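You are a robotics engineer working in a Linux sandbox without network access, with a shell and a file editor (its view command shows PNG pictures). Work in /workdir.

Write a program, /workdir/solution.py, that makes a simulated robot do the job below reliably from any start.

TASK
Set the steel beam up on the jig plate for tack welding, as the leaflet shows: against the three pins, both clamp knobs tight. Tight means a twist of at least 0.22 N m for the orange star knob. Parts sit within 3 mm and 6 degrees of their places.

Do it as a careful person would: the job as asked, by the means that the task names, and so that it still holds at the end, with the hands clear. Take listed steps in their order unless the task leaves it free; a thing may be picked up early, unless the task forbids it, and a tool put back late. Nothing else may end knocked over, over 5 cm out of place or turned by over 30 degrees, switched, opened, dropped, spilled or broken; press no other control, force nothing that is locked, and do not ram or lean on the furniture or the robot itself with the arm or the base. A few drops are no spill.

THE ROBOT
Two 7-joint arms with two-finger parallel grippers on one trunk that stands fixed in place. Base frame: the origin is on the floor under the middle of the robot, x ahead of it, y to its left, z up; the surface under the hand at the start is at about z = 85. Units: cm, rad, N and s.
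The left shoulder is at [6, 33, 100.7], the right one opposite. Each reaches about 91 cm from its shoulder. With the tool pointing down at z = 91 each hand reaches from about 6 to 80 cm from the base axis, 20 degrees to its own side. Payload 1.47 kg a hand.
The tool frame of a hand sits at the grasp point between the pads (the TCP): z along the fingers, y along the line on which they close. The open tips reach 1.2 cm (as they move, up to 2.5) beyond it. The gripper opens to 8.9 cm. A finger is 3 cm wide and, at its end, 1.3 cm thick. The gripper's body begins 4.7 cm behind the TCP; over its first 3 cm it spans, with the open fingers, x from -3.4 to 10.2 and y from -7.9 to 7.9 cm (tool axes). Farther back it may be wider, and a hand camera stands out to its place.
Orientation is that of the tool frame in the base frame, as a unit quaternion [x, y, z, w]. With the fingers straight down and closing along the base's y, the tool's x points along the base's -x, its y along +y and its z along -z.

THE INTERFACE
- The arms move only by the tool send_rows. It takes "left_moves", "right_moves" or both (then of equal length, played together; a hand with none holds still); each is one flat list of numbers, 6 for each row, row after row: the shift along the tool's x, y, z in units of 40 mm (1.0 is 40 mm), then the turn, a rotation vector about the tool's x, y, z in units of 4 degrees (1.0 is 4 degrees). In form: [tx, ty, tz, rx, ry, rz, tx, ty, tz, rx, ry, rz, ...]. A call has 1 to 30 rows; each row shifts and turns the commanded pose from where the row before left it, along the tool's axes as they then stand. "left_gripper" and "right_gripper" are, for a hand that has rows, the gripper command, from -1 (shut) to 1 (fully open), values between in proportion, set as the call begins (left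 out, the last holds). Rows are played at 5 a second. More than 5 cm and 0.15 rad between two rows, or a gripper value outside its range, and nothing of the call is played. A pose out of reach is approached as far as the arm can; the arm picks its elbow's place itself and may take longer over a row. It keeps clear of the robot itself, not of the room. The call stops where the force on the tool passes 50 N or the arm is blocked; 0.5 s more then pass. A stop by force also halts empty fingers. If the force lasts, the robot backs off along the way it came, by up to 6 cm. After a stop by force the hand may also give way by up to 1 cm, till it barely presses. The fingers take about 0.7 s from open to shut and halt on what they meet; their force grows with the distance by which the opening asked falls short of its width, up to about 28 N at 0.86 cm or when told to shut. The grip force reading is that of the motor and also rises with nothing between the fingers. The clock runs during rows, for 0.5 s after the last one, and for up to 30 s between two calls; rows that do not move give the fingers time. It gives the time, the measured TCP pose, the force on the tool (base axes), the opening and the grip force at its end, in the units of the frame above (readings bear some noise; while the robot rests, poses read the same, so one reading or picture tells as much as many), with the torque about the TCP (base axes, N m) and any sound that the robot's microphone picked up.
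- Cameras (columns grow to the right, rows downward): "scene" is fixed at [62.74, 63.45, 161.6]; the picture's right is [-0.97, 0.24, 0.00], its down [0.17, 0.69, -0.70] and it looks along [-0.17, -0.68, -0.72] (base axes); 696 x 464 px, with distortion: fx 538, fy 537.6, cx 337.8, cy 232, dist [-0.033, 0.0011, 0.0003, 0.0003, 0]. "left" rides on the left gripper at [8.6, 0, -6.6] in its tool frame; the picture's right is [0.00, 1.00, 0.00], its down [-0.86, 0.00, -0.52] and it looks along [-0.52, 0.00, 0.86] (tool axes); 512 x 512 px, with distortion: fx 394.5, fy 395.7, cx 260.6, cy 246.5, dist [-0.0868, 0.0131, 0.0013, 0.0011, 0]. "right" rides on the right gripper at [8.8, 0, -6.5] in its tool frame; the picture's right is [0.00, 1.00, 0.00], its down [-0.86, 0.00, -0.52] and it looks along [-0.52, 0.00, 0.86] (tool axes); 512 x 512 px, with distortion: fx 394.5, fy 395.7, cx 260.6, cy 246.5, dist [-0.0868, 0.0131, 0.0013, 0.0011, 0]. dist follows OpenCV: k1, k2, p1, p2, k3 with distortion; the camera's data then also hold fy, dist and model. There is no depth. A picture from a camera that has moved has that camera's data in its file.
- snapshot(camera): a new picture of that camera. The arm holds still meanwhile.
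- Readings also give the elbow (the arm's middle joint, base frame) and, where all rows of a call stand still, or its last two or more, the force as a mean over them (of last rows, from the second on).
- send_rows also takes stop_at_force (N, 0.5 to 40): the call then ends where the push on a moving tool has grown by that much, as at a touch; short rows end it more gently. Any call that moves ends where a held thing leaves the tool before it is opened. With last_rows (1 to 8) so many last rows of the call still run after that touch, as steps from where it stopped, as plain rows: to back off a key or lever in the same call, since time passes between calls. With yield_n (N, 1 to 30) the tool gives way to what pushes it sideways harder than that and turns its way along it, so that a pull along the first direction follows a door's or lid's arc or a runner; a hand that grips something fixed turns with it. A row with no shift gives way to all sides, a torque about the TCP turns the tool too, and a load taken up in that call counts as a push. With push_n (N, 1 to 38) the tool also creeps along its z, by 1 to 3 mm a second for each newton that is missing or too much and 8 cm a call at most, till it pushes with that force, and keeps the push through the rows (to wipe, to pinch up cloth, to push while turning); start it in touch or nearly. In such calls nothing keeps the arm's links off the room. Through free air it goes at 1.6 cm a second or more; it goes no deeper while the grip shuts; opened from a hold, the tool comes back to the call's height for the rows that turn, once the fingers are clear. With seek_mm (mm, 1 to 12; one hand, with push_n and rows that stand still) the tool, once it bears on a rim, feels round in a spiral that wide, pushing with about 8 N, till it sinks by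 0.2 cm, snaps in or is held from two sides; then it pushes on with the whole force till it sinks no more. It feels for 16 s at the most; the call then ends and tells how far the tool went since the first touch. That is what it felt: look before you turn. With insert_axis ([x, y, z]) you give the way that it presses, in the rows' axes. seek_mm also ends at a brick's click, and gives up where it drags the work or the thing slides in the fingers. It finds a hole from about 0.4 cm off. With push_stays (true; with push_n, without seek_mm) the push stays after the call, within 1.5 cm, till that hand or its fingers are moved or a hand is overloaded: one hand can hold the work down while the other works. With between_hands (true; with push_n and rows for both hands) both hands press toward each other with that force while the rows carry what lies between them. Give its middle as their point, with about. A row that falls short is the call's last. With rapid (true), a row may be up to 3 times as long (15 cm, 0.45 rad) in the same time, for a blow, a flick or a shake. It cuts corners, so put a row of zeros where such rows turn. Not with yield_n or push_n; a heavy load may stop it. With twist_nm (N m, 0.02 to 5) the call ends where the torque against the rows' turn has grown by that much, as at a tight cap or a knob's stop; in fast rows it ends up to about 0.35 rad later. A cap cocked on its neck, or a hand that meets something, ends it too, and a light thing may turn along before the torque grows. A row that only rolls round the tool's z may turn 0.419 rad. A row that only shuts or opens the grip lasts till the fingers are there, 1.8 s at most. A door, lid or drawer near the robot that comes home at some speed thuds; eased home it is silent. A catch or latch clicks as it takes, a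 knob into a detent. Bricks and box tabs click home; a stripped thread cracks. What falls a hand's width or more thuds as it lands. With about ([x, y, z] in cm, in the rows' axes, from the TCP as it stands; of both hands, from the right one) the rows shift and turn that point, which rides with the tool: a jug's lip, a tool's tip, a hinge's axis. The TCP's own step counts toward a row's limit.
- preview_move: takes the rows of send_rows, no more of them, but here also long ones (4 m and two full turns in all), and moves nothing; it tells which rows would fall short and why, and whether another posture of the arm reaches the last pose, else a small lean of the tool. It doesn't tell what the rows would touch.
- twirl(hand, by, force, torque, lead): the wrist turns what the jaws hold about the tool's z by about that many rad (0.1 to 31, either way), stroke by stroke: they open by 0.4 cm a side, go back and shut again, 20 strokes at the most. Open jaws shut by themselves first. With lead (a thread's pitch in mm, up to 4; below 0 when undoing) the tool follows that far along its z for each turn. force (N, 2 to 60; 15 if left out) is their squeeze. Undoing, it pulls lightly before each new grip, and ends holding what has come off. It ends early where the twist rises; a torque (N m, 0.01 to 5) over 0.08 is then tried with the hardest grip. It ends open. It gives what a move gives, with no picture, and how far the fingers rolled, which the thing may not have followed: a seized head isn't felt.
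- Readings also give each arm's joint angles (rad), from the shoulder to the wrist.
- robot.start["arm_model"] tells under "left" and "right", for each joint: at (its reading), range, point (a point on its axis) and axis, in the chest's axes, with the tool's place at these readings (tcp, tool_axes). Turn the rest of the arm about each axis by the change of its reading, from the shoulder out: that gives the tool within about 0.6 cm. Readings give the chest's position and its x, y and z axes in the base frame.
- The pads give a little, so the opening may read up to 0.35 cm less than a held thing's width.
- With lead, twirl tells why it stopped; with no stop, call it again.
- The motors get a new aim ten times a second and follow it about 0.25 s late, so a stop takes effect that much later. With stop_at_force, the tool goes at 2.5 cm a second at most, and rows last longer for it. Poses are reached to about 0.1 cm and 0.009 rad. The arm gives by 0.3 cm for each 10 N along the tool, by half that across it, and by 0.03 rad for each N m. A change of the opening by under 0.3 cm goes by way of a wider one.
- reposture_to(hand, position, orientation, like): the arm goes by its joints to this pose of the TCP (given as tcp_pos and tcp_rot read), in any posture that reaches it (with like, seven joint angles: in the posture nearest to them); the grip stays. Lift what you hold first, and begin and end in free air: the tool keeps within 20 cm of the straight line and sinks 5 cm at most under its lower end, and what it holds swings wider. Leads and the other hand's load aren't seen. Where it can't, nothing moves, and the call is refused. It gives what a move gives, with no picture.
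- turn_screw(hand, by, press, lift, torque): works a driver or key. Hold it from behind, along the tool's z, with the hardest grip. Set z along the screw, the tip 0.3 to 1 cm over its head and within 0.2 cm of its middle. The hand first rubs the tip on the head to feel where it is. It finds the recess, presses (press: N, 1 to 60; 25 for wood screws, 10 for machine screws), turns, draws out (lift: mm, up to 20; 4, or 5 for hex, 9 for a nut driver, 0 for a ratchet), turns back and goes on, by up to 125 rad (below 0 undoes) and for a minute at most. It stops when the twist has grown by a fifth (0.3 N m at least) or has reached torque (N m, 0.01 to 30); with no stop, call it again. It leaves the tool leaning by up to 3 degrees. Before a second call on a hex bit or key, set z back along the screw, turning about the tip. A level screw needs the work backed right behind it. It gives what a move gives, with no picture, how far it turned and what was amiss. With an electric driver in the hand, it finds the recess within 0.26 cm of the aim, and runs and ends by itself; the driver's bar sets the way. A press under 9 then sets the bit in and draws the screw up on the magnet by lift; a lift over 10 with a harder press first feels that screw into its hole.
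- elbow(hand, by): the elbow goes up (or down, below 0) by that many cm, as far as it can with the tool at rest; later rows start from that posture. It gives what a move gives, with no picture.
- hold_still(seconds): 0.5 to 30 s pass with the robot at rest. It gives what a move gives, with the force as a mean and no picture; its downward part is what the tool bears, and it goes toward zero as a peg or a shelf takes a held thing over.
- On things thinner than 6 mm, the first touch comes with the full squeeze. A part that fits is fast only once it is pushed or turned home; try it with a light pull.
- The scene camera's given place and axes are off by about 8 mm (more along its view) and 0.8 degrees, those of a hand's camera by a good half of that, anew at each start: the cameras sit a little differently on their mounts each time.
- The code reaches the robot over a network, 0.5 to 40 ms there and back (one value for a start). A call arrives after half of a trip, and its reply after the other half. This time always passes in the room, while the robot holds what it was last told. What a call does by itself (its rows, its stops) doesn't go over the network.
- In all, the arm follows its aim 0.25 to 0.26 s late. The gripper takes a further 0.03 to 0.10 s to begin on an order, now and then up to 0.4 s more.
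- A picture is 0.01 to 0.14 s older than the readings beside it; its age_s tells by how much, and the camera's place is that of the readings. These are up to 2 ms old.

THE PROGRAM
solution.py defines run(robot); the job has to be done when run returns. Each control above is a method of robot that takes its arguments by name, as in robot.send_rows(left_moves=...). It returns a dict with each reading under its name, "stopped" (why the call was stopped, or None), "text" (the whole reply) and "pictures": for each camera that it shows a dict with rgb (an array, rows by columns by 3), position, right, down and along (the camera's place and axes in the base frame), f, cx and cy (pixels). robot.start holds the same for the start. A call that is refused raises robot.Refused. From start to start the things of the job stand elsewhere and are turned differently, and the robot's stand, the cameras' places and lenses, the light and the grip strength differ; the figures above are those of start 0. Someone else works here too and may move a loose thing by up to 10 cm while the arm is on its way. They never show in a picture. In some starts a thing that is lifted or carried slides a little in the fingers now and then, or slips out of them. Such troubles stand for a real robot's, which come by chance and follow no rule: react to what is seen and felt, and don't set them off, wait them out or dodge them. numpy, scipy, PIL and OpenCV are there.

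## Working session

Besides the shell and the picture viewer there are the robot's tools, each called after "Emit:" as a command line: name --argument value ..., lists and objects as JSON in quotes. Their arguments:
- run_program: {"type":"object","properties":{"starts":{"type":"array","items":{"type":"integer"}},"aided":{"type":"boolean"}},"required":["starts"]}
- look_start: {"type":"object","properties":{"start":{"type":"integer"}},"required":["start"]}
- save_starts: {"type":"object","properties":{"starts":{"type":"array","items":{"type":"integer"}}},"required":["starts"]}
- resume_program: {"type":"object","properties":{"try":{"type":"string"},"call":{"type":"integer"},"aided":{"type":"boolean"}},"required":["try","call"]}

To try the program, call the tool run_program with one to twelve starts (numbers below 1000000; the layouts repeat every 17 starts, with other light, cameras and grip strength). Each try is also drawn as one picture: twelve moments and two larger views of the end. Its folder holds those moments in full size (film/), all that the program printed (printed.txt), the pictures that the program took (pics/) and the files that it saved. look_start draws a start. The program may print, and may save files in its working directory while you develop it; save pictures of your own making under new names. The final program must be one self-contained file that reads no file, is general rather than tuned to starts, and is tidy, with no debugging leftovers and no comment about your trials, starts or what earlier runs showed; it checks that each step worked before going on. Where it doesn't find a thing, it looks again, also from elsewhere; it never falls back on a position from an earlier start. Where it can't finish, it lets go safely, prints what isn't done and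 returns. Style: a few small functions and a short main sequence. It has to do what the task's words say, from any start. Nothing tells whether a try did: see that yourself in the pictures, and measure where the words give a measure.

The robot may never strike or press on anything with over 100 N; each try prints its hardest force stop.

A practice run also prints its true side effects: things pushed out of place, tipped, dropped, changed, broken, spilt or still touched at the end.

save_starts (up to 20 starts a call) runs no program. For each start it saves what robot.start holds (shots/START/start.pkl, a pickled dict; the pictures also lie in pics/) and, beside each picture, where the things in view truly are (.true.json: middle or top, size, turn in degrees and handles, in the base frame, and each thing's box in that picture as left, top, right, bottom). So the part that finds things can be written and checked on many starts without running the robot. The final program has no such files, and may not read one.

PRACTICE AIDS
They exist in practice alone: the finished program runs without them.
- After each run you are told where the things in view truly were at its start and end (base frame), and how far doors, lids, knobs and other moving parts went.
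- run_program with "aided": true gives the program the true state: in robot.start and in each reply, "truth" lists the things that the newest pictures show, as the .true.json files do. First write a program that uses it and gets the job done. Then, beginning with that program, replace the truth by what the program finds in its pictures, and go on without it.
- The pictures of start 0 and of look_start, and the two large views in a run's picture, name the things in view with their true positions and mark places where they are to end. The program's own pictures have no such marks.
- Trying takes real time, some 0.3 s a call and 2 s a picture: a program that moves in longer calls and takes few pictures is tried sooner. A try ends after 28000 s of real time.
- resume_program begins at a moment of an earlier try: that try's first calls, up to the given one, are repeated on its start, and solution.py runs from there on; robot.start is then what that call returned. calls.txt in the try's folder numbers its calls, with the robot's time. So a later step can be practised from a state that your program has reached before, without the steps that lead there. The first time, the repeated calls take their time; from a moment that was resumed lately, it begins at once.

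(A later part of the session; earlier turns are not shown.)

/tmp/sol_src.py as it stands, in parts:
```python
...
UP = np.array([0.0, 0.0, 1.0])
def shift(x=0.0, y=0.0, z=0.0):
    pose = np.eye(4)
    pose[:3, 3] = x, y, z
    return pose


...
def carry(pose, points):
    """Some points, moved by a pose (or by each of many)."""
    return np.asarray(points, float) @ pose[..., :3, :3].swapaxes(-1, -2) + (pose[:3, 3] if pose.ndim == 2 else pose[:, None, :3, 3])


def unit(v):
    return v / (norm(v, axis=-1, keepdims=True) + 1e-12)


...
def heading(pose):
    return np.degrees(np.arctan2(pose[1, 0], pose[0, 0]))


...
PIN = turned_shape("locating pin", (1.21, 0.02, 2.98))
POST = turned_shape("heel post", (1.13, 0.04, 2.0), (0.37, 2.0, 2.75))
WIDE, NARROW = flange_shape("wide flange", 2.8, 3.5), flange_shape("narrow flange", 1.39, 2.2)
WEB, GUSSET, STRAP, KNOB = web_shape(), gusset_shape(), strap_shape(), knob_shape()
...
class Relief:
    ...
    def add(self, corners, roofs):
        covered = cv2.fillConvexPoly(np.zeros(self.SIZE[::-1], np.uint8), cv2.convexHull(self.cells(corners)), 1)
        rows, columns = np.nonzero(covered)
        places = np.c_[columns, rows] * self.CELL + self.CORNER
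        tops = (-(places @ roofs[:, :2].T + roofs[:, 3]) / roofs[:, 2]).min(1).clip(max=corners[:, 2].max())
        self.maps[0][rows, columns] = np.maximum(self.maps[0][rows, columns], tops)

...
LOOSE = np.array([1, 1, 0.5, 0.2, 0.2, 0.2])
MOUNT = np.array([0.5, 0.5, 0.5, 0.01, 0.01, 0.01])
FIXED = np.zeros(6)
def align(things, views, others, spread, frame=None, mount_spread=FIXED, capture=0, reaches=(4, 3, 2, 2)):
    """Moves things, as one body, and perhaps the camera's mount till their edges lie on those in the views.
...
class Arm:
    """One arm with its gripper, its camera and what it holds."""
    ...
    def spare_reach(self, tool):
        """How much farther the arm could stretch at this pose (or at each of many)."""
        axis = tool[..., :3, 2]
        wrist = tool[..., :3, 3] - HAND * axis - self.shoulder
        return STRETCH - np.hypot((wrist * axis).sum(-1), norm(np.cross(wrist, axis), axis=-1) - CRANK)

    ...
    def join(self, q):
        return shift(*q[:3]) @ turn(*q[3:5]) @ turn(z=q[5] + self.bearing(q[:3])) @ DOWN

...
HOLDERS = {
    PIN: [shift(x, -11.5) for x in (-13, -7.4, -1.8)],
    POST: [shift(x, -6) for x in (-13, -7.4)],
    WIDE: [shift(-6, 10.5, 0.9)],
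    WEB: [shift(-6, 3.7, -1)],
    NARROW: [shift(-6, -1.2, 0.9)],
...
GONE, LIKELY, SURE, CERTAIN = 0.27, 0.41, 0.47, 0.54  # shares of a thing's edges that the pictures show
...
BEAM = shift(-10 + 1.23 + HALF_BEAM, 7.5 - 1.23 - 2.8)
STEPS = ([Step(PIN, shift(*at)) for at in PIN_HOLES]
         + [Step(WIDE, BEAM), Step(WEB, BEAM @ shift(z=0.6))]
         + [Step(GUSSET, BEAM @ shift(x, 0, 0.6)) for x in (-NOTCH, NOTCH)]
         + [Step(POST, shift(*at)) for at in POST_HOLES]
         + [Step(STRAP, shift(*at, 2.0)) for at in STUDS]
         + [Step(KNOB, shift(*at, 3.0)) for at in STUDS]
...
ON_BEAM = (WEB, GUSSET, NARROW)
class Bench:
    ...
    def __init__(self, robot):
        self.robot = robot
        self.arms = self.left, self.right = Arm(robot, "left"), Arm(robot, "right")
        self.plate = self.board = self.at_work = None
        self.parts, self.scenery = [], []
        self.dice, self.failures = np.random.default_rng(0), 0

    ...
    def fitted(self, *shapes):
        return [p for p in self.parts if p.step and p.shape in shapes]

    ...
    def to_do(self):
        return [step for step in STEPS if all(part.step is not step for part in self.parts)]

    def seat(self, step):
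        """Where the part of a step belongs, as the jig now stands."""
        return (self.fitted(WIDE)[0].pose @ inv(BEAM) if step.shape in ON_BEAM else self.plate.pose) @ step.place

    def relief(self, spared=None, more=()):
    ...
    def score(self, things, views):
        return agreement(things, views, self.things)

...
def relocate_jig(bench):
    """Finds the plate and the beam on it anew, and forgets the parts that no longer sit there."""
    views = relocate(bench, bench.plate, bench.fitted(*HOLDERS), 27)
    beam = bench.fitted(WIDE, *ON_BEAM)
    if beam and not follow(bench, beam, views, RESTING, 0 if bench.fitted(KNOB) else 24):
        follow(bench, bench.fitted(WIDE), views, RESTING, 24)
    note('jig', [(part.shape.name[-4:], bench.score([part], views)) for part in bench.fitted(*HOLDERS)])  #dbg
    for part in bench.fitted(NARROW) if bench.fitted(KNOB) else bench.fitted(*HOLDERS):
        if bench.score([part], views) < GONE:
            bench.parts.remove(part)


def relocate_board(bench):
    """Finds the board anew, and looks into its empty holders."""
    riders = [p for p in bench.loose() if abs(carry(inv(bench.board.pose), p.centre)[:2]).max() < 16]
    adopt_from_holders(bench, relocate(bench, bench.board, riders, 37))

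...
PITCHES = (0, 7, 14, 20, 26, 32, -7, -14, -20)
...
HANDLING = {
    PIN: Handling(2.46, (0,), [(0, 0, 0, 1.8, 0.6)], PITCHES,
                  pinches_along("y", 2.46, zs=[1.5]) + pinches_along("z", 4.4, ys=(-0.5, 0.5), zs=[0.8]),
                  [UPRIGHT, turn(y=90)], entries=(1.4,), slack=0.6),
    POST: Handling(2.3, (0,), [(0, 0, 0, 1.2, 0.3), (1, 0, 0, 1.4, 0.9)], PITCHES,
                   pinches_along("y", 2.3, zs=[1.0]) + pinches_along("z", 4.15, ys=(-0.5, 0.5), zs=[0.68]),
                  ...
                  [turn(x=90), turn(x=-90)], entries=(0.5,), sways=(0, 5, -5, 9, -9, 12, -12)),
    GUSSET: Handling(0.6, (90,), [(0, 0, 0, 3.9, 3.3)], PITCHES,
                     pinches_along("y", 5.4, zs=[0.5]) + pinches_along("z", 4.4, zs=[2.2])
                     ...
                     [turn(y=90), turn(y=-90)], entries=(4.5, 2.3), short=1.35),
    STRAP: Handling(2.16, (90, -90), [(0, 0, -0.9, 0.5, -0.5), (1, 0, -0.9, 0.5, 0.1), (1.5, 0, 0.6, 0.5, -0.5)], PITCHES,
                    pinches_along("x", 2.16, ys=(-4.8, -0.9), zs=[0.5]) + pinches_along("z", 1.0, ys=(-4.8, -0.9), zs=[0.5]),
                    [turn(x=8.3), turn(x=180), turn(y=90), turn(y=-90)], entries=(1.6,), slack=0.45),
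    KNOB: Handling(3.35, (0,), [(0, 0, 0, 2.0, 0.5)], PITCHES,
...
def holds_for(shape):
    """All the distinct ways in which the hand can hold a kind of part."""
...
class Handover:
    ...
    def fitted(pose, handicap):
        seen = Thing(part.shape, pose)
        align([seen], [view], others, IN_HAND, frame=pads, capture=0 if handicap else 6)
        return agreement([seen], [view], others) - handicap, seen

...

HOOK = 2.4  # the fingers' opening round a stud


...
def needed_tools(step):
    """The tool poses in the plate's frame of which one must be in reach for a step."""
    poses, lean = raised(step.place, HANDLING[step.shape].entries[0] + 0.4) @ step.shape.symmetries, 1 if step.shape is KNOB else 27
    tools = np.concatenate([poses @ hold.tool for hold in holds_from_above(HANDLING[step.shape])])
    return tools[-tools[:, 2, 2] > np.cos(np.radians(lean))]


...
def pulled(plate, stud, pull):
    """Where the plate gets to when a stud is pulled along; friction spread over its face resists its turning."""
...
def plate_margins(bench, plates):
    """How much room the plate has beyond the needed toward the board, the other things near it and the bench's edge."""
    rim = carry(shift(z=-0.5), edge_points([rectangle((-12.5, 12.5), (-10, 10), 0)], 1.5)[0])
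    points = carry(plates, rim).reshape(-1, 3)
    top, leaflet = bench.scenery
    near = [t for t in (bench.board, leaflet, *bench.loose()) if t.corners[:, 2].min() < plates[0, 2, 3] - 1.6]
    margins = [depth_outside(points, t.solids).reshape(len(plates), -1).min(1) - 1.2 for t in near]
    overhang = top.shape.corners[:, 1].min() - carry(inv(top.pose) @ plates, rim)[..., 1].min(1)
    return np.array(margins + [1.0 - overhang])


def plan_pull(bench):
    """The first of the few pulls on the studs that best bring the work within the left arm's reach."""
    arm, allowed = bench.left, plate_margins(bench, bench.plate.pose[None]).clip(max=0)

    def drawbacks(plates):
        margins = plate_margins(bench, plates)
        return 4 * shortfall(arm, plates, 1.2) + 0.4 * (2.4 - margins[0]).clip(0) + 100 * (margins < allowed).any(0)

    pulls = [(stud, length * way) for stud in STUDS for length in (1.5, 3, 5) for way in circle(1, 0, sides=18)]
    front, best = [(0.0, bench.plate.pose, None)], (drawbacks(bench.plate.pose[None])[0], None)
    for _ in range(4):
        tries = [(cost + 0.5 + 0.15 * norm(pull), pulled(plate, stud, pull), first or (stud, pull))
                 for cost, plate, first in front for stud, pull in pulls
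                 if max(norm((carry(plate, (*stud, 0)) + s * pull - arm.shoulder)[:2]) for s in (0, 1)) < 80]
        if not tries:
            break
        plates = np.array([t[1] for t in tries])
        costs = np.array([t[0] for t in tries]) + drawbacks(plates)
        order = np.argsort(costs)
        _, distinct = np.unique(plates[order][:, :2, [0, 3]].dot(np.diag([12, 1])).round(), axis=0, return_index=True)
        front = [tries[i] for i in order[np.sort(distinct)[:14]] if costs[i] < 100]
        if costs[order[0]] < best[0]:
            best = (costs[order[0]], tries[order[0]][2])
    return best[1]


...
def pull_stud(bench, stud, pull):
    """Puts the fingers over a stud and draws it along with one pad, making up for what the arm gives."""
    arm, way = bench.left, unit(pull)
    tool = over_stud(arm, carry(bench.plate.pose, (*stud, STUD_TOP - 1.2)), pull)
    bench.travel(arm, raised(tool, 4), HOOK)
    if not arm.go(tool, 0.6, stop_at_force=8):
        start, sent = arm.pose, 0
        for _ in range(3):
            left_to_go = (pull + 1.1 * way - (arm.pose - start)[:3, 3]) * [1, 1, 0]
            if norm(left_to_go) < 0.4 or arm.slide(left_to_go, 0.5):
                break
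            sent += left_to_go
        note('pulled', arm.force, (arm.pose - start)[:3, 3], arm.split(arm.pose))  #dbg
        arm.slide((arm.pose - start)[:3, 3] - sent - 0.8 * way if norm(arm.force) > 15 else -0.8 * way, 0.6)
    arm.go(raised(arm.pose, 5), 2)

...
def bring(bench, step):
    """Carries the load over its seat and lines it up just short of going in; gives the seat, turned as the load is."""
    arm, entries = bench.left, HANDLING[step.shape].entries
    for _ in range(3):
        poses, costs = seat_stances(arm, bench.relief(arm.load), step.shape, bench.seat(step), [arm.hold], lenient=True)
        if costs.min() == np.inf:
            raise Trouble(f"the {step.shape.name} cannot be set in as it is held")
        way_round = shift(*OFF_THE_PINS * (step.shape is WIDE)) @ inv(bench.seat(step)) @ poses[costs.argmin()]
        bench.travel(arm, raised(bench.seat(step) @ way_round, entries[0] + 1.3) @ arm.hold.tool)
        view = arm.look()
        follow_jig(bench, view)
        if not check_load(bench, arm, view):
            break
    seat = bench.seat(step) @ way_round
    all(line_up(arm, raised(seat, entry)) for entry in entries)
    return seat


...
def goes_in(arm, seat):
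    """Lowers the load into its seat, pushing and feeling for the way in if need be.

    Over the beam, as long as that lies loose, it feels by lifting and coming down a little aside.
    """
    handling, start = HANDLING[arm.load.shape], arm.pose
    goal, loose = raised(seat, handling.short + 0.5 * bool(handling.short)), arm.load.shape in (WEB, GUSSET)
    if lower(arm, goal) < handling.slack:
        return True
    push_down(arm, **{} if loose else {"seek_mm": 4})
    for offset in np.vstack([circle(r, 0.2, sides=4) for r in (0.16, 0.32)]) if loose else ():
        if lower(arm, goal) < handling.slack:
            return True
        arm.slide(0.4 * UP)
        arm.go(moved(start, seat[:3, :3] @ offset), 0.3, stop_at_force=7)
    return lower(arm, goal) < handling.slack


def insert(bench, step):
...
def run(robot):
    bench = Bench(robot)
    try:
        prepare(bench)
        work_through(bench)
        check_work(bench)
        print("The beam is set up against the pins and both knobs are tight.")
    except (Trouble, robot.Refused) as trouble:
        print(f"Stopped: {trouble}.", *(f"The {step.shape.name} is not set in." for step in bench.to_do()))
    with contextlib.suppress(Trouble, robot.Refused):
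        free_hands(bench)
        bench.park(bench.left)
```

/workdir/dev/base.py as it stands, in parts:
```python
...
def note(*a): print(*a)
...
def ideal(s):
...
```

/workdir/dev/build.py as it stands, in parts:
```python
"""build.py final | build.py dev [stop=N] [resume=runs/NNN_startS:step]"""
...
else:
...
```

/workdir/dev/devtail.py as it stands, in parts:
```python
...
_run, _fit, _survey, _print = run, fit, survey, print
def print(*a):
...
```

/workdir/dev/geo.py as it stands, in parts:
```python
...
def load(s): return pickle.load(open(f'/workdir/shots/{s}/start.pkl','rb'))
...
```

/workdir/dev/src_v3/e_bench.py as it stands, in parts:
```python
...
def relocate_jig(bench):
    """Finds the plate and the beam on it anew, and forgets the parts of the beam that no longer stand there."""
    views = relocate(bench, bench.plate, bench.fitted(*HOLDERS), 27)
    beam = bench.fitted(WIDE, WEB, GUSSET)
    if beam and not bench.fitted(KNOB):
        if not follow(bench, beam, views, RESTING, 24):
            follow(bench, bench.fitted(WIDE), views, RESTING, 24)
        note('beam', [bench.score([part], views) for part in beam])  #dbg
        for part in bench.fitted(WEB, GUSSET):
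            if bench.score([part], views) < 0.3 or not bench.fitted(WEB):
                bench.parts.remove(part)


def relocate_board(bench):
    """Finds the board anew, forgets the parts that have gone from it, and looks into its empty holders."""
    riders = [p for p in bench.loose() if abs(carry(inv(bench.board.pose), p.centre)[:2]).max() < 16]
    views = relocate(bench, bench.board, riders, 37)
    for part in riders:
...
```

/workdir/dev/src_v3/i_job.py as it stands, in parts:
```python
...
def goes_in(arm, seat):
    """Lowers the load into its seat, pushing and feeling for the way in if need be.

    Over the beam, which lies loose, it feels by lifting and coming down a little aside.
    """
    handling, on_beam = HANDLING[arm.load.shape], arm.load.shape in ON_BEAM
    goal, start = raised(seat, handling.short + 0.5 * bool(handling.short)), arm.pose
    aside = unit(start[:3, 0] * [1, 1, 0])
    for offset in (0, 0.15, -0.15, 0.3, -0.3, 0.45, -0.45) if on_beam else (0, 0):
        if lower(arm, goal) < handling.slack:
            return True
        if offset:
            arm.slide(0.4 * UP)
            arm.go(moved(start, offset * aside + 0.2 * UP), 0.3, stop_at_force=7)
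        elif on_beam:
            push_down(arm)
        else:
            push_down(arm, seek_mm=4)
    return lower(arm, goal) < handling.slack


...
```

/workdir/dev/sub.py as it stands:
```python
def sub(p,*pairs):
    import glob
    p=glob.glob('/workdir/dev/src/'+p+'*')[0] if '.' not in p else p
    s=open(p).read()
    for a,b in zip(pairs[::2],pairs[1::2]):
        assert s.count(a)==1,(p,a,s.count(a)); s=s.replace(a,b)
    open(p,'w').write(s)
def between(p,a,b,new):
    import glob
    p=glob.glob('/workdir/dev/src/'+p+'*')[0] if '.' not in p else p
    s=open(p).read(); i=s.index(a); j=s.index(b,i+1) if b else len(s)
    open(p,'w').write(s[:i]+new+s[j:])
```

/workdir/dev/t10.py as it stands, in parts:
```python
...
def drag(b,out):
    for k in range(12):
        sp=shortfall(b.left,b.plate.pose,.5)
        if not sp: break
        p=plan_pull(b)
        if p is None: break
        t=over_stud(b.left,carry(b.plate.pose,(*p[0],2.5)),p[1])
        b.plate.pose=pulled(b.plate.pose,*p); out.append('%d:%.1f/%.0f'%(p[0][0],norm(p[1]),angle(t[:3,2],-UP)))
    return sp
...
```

```bash
cd /workdir/dev; python - <<'E'
from sub import *
sub('f_','[(0, 0, 0, 3.9, 3.3)], PITCHES,','[(0, 0, 0, 3.9, 3.3)], PITCHES + (38, 44),','(1.5, 0, 0.6, 0.5, -0.5)], PITCHES,\n','(1.5, 0, 0.6, 0.5, -0.5)],\n                    PITCHES + (38,),\n')
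E
OMP_NUM_THREADS=1 python t10.py 5 & OMP_NUM_THREADS=1 python - <<'E'
from base import *
for s in HANDLING: print(s.name,len(holds_for(s)),sum(h.final for h in holds_for(s)))
E
wait
```

```text
locating pin 192 80
heel post 160 90
wide flange 172 15
web 325 15
gusset 339 11
clamp strap 526 60
star knob 145 145
narrow flange 155 20
5 -5:1.5/21 5:1.5/4 5:1.5/4 5:1.5/1 short 10.4 moved 2.7 2 gap 1.4 15s | pi:7 pi:0 pi:20 fl:r0>(-6,-11)0 we:9 gu:44 gu:26 po:26 po:7 st:r7>(-3,6)30 st:0 kn:20x1 kn:0x4 fl:7 23s
```

```bash
cd /workdir/dev; python build.py dev patience=7 cap=3300
```

```text
2013 lines
```

Emit:
run_program --starts '[39,42,38,43]'

```text
start 39: the program ran to its end; ended at 825 s after 350 calls; force stops 2, the hardest at 50 N; side effects: none; picture: runs/020_start39/film.png
truly, at the start (base frame, cm): jig plate middle [78.0, 17.1, 87.8], turned 133.0 degrees; black locating pin middle [62.9, 8.5, 87.8], turned -135.0 degrees; black locating pin middle [59.0, 4.5, 87.8], turned -135.0 degrees; black locating pin middle [55.0, 0.6, 87.8], turned -135.0 degrees; wide flange middle [73.5, -12.0, 88.2], turned -135.0 degrees; notched web middle [68.7, -7.2, 88.2], turned -135.0 degrees; blued gusset middle [63.6, -21.2, 87.6], turned -45.0 degrees; blued gusset middle [60.1, -24.7, 87.6], turned -45.0 degrees; narrow flange middle [65.3, -3.7, 88.2], turned -135.0 degrees; silver heel post middle [66.8, 4.6, 87.7], turned -135.0 degrees; gold clamp strap middle [55.5, -13.1, 88.2], turned -135.0 degrees; silver heel post middle [62.9, 0.6, 87.7], turned -135.0 degrees; gold clamp strap middle [52.0, -16.6, 88.2], turned -135.0 degrees; orange star knob middle [50.1, -4.8, 88.3], turned -135.0 degrees; orange star knob middle [45.3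, -9.6, 88.3], turned -135.0 degrees; jig parts board middle [61.9, -8.8, 86.7], turned -135.0 degrees
truly, at the end (base frame, cm): jig plate middle [77.3, 16.6, 87.8], turned 134.0 degrees; black locating pin middle [62.9, 8.5, 87.8], turned -135.0 degrees; black locating pin middle [59.0, 4.5, 87.8], turned -135.0 degrees; black locating pin middle [55.0, 0.6, 87.8], turned -135.0 degrees; wide flange middle [73.5, -12.0, 88.2], turned -135.0 degrees; notched web middle [68.7, -7.2, 88.2], turned -135.0 degrees; blued gusset middle [63.6, -21.2, 87.6], turned -45.0 degrees; blued gusset middle [60.1, -24.7, 87.6], turned -45.0 degrees; narrow flange middle [65.3, -3.7, 88.2], turned -135.0 degrees; silver heel post middle [66.8, 4.6, 87.7], turned -135.0 degrees; gold clamp strap middle [55.5, -13.1, 88.2], turned -135.0 degrees; silver heel post middle [62.9, 0.6, 87.7], turned -135.0 degrees; gold clamp strap middle [52.0, -16.6, 88.2], turned -135.0 degrees; orange star knob middle [50.1, -4.8, 88.3], turned -135.0 degrees; orange star knob middle [45.3, -9.6, 88.3], turned -135.0 degrees
Stopped: the locating pin could not be set in. The locating pin is not set in. The locating pin is not set in. The locating pin is not set in. The wide flange is not set in. The web is not set in. The gusset is not set in. The gusset is not set in. The heel post is not set in. The heel post is not set in. The clamp strap is not set in. The clamp strap is not set in. The star knob is not set in. The star knob is not set in. The narrow flange is not set in.
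end t 825.00 calls 350 real 987.52 cpu 149.47

start 42: the program ran to its end; ended at 919 s after 311 calls; force stops 0; side effects: none; picture: runs/020_start42/film.png
truly, at the start (base frame, cm): jig plate middle [77.8, 14.2, 87.8], turned -135.0 degrees; black locating pin middle [55.9, 8.5, 87.8], turned -135.0 degrees; black locating pin middle [51.9, 4.5, 87.8], turned -135.0 degrees; black locating pin middle [47.9, 0.6, 87.8], turned -135.0 degrees; wide flange middle [66.5, -12.0, 88.2], turned -135.0 degrees; notched web middle [61.7, -7.2, 88.2], turned -135.0 degrees; blued gusset middle [56.6, -21.2, 87.6], turned -45.0 degrees; blued gusset middle [53.0, -24.7, 87.6], turned -45.0 degrees; narrow flange middle [58.2, -3.7, 88.2], turned -135.0 degrees; silver heel post middle [59.7, 4.6, 87.7], turned -135.0 degrees; gold clamp strap middle [48.5, -13.1, 88.2], turned -135.0 degrees; silver heel post middle [55.8, 0.6, 87.7], turned -135.0 degrees; gold clamp strap middle [44.9, -16.6, 88.2], turned -135.0 degrees; orange star knob middle [43.0, -4.8, 88.3], turned -135.0 degrees; orange star knob middle [37.3, -8.4, 88.3], turned -129.0 degrees; jig parts board middle [54.8, -8.8, 86.7], turned -135.0 degrees
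truly, at the end (base frame, cm): jig plate middle [72.7, 20.2, 87.8], turned -136.0 degrees; black locating pin middle [81.5, 18.2, 87.7], turned -80.0 degrees; black locating pin middle [74.3, 11.3, 87.7], turned -125.0 degrees; black locating pin middle [81.6, 25.3, 87.7], turned -91.0 degrees; wide flange middle [75.1, 17.6, 87.2], turned -136.0 degrees; notched web middle [75.1, 17.7, 89.7], turned -136.0 degrees; blued gusset middle [80.4, 22.8, 89.7], turned -46.0 degrees; blued gusset middle [69.7, 12.6, 89.7], turned -46.0 degrees; narrow flange middle [75.1, 17.7, 92.2], turned -136.0 degrees; silver heel post middle [71.0, 29.0, 87.6], turned -106.0 degrees; gold clamp strap middle [73.8, 26.1, 88.7], turned -136.0 degrees; silver heel post middle [63.9, 22.1, 87.6], turned -108.0 degrees; gold clamp strap middle [66.7, 19.2, 88.7], turned -137.0 degrees; orange star knob middle [74.5, 25.4, 91.2], turned 138.0 degrees; orange star knob middle [67.3, 18.5, 91.2], turned 77.0 degrees
truly, parts that move: teaching monitor turns from -8 (shut) to 3 (open) degrees: 0 at the start, 0 to 0 on the way, 0 at the end
The beam is set up against the pins and both knobs are tight.
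end t 918.80 calls 311 real 1657.10 cpu 102.42

start 38: the program ran to its end; ended at 1008 s after 363 calls; force stops 0; side effects: none; picture: runs/020_start38/film.png
truly, at the start (base frame, cm): jig plate middle [74.2, 3.5, 87.8], turned -135.0 degrees; black locating pin middle [52.3, -2.1, 87.8], turned -135.0 degrees; black locating pin middle [48.4, -6.1, 87.8], turned -135.0 degrees; black locating pin middle [44.4, -10.0, 87.8], turned -135.0 degrees; wide flange middle [62.9, -22.6, 88.2], turned -135.0 degrees; notched web middle [58.1, -17.8, 88.2], turned -135.0 degrees; blued gusset middle [53.0, -31.8, 87.6], turned -45.0 degrees; blued gusset middle [49.5, -35.4, 87.6], turned -45.0 degrees; narrow flange middle [54.7, -14.4, 88.2], turned -135.0 degrees; silver heel post middle [56.2, -6.0, 87.7], turned -135.0 degrees; gold clamp strap middle [44.9, -23.7, 88.2], turned -135.0 degrees; silver heel post middle [52.3, -10.0, 87.7], turned -135.0 degrees; gold clamp strap middle [41.4, -27.3, 88.2], turned -135.0 degrees; orange star knob middle [39.5, -15.4, 88.3], turned -135.0 degrees; orange star knob middle [34.6, -20.2, 88.3], turned -135.0 degrees; jig parts board middle [51.3, -19.4, 86.7], turned -135.0 degrees
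truly, at the end (base frame, cm): jig plate middle [69.3, 8.7, 87.8], turned -137.0 degrees; black locating pin middle [78.1, 6.7, 87.7], turned -78.0 degrees; black locating pin middle [70.8, -0.2, 87.7], turned -97.0 degrees; black locating pin middle [78.3, 13.8, 87.7], turned -105.0 degrees; wide flange middle [71.7, 6.2, 87.2], turned 43.0 degrees; notched web middle [71.8, 6.3, 89.7], turned -137.0 degrees; blued gusset middle [77.1, 11.3, 89.7], turned -47.0 degrees; blued gusset middle [66.3, 1.2, 89.7], turned -47.0 degrees; narrow flange middle [71.8, 6.3, 92.2], turned -137.0 degrees; silver heel post middle [67.8, 17.6, 87.6], turned -107.0 degrees; gold clamp strap middle [70.5, 14.6, 88.7], turned -137.0 degrees; silver heel post middle [60.5, 10.7, 87.6], turned -109.0 degrees; gold clamp strap middle [63.3, 7.7, 88.7], turned -137.0 degrees; orange star knob middle [71.2, 14.0, 91.2], turned 72.0 degrees; orange star knob middle [64.0, 7.1, 91.2], turned 70.0 degrees
truly, parts that move: teaching monitor turns from -8 (shut) to 3 (open) degrees: 0 at the start, 0 to 0 on the way, 0 at the end
Trying again: the gusset slipped from the fingers.
Trying again: the narrow flange does not go in.
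The beam is set up against the pins and both knobs are tight.
end t 1007.50 calls 363 real 1824.54 cpu 113.16

start 43: the program ran to its end; ended at 775 s after 266 calls; force stops 0; side effects: none; picture: runs/020_start43/film.png
truly, at the start (base frame, cm): jig plate middle [74.8, 19.4, 87.8], turned 74.0 degrees; black locating pin middle [52.3, 12.0, 87.8], turned -135.0 degrees; black locating pin middle [48.4, 8.1, 87.8], turned -135.0 degrees; black locating pin middle [44.4, 4.1, 87.8], turned -135.0 degrees; wide flange middle [62.9, -8.5, 88.2], turned -135.0 degrees; notched web middle [58.1, -3.7, 88.2], turned -135.0 degrees; blued gusset middle [53.0, -17.7, 87.6], turned -45.0 degrees; blued gusset middle [49.5, -21.2, 87.6], turned -45.0 degrees; narrow flange middle [54.7, -0.2, 88.2], turned -135.0 degrees; silver heel post middle [56.2, 8.1, 87.7], turned -135.0 degrees; gold clamp strap middle [44.9, -9.6, 88.2], turned -135.0 degrees; silver heel post middle [52.3, 4.2, 87.7], turned -135.0 degrees; gold clamp strap middle [41.4, -13.1, 88.2], turned -135.0 degrees; orange star knob middle [40.9, 0.6, 88.3], turned 26.0 degrees; orange star knob middle [34.6, -6.1, 88.3], turned -135.0 degrees; jig parts board middle [51.3, -5.3, 86.7], turned -135.0 degrees
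truly, at the end (base frame, cm): jig plate middle [69.3, 22.1, 87.8], turned 61.0 degrees; black locating pin middle [60.3, 21.4, 87.7], turned -122.0 degrees; black locating pin middle [65.2, 30.1, 87.7], turned -108.0 degrees; black locating pin middle [62.3, 14.6, 87.7], turned -120.0 degrees; wide flange middle [66.2, 23.8, 87.2], turned -119.0 degrees; notched web middle [66.2, 23.7, 89.7], turned -119.0 degrees; blued gusset middle [62.7, 17.3, 89.7], turned -29.0 degrees; blued gusset middle [69.8, 30.2, 89.7], turned -29.0 degrees; narrow flange middle [66.3, 23.7, 92.2], turned -119.0 degrees; silver heel post middle [73.4, 14.1, 87.6], turned -119.0 degrees; gold clamp strap middle [69.9, 16.1, 88.7], turned 61.0 degrees; silver heel post middle [78.3, 22.8, 87.6], turned -89.0 degrees; gold clamp strap middle [74.8, 24.8, 88.7], turned 61.0 degrees; orange star knob middle [69.1, 16.5, 91.2], turned -179.0 degrees; orange star knob middle [73.9, 25.3, 91.2], turned 147.0 degrees
truly, parts that move: teaching monitor turns from -8 (shut) to 3 (open) degrees: 0 at the start, 0 to 0 on the way, 0 at the end
The beam is set up against the pins and both knobs are tight.
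end t 775.40 calls 266 real 1431.67 cpu 87.61
```

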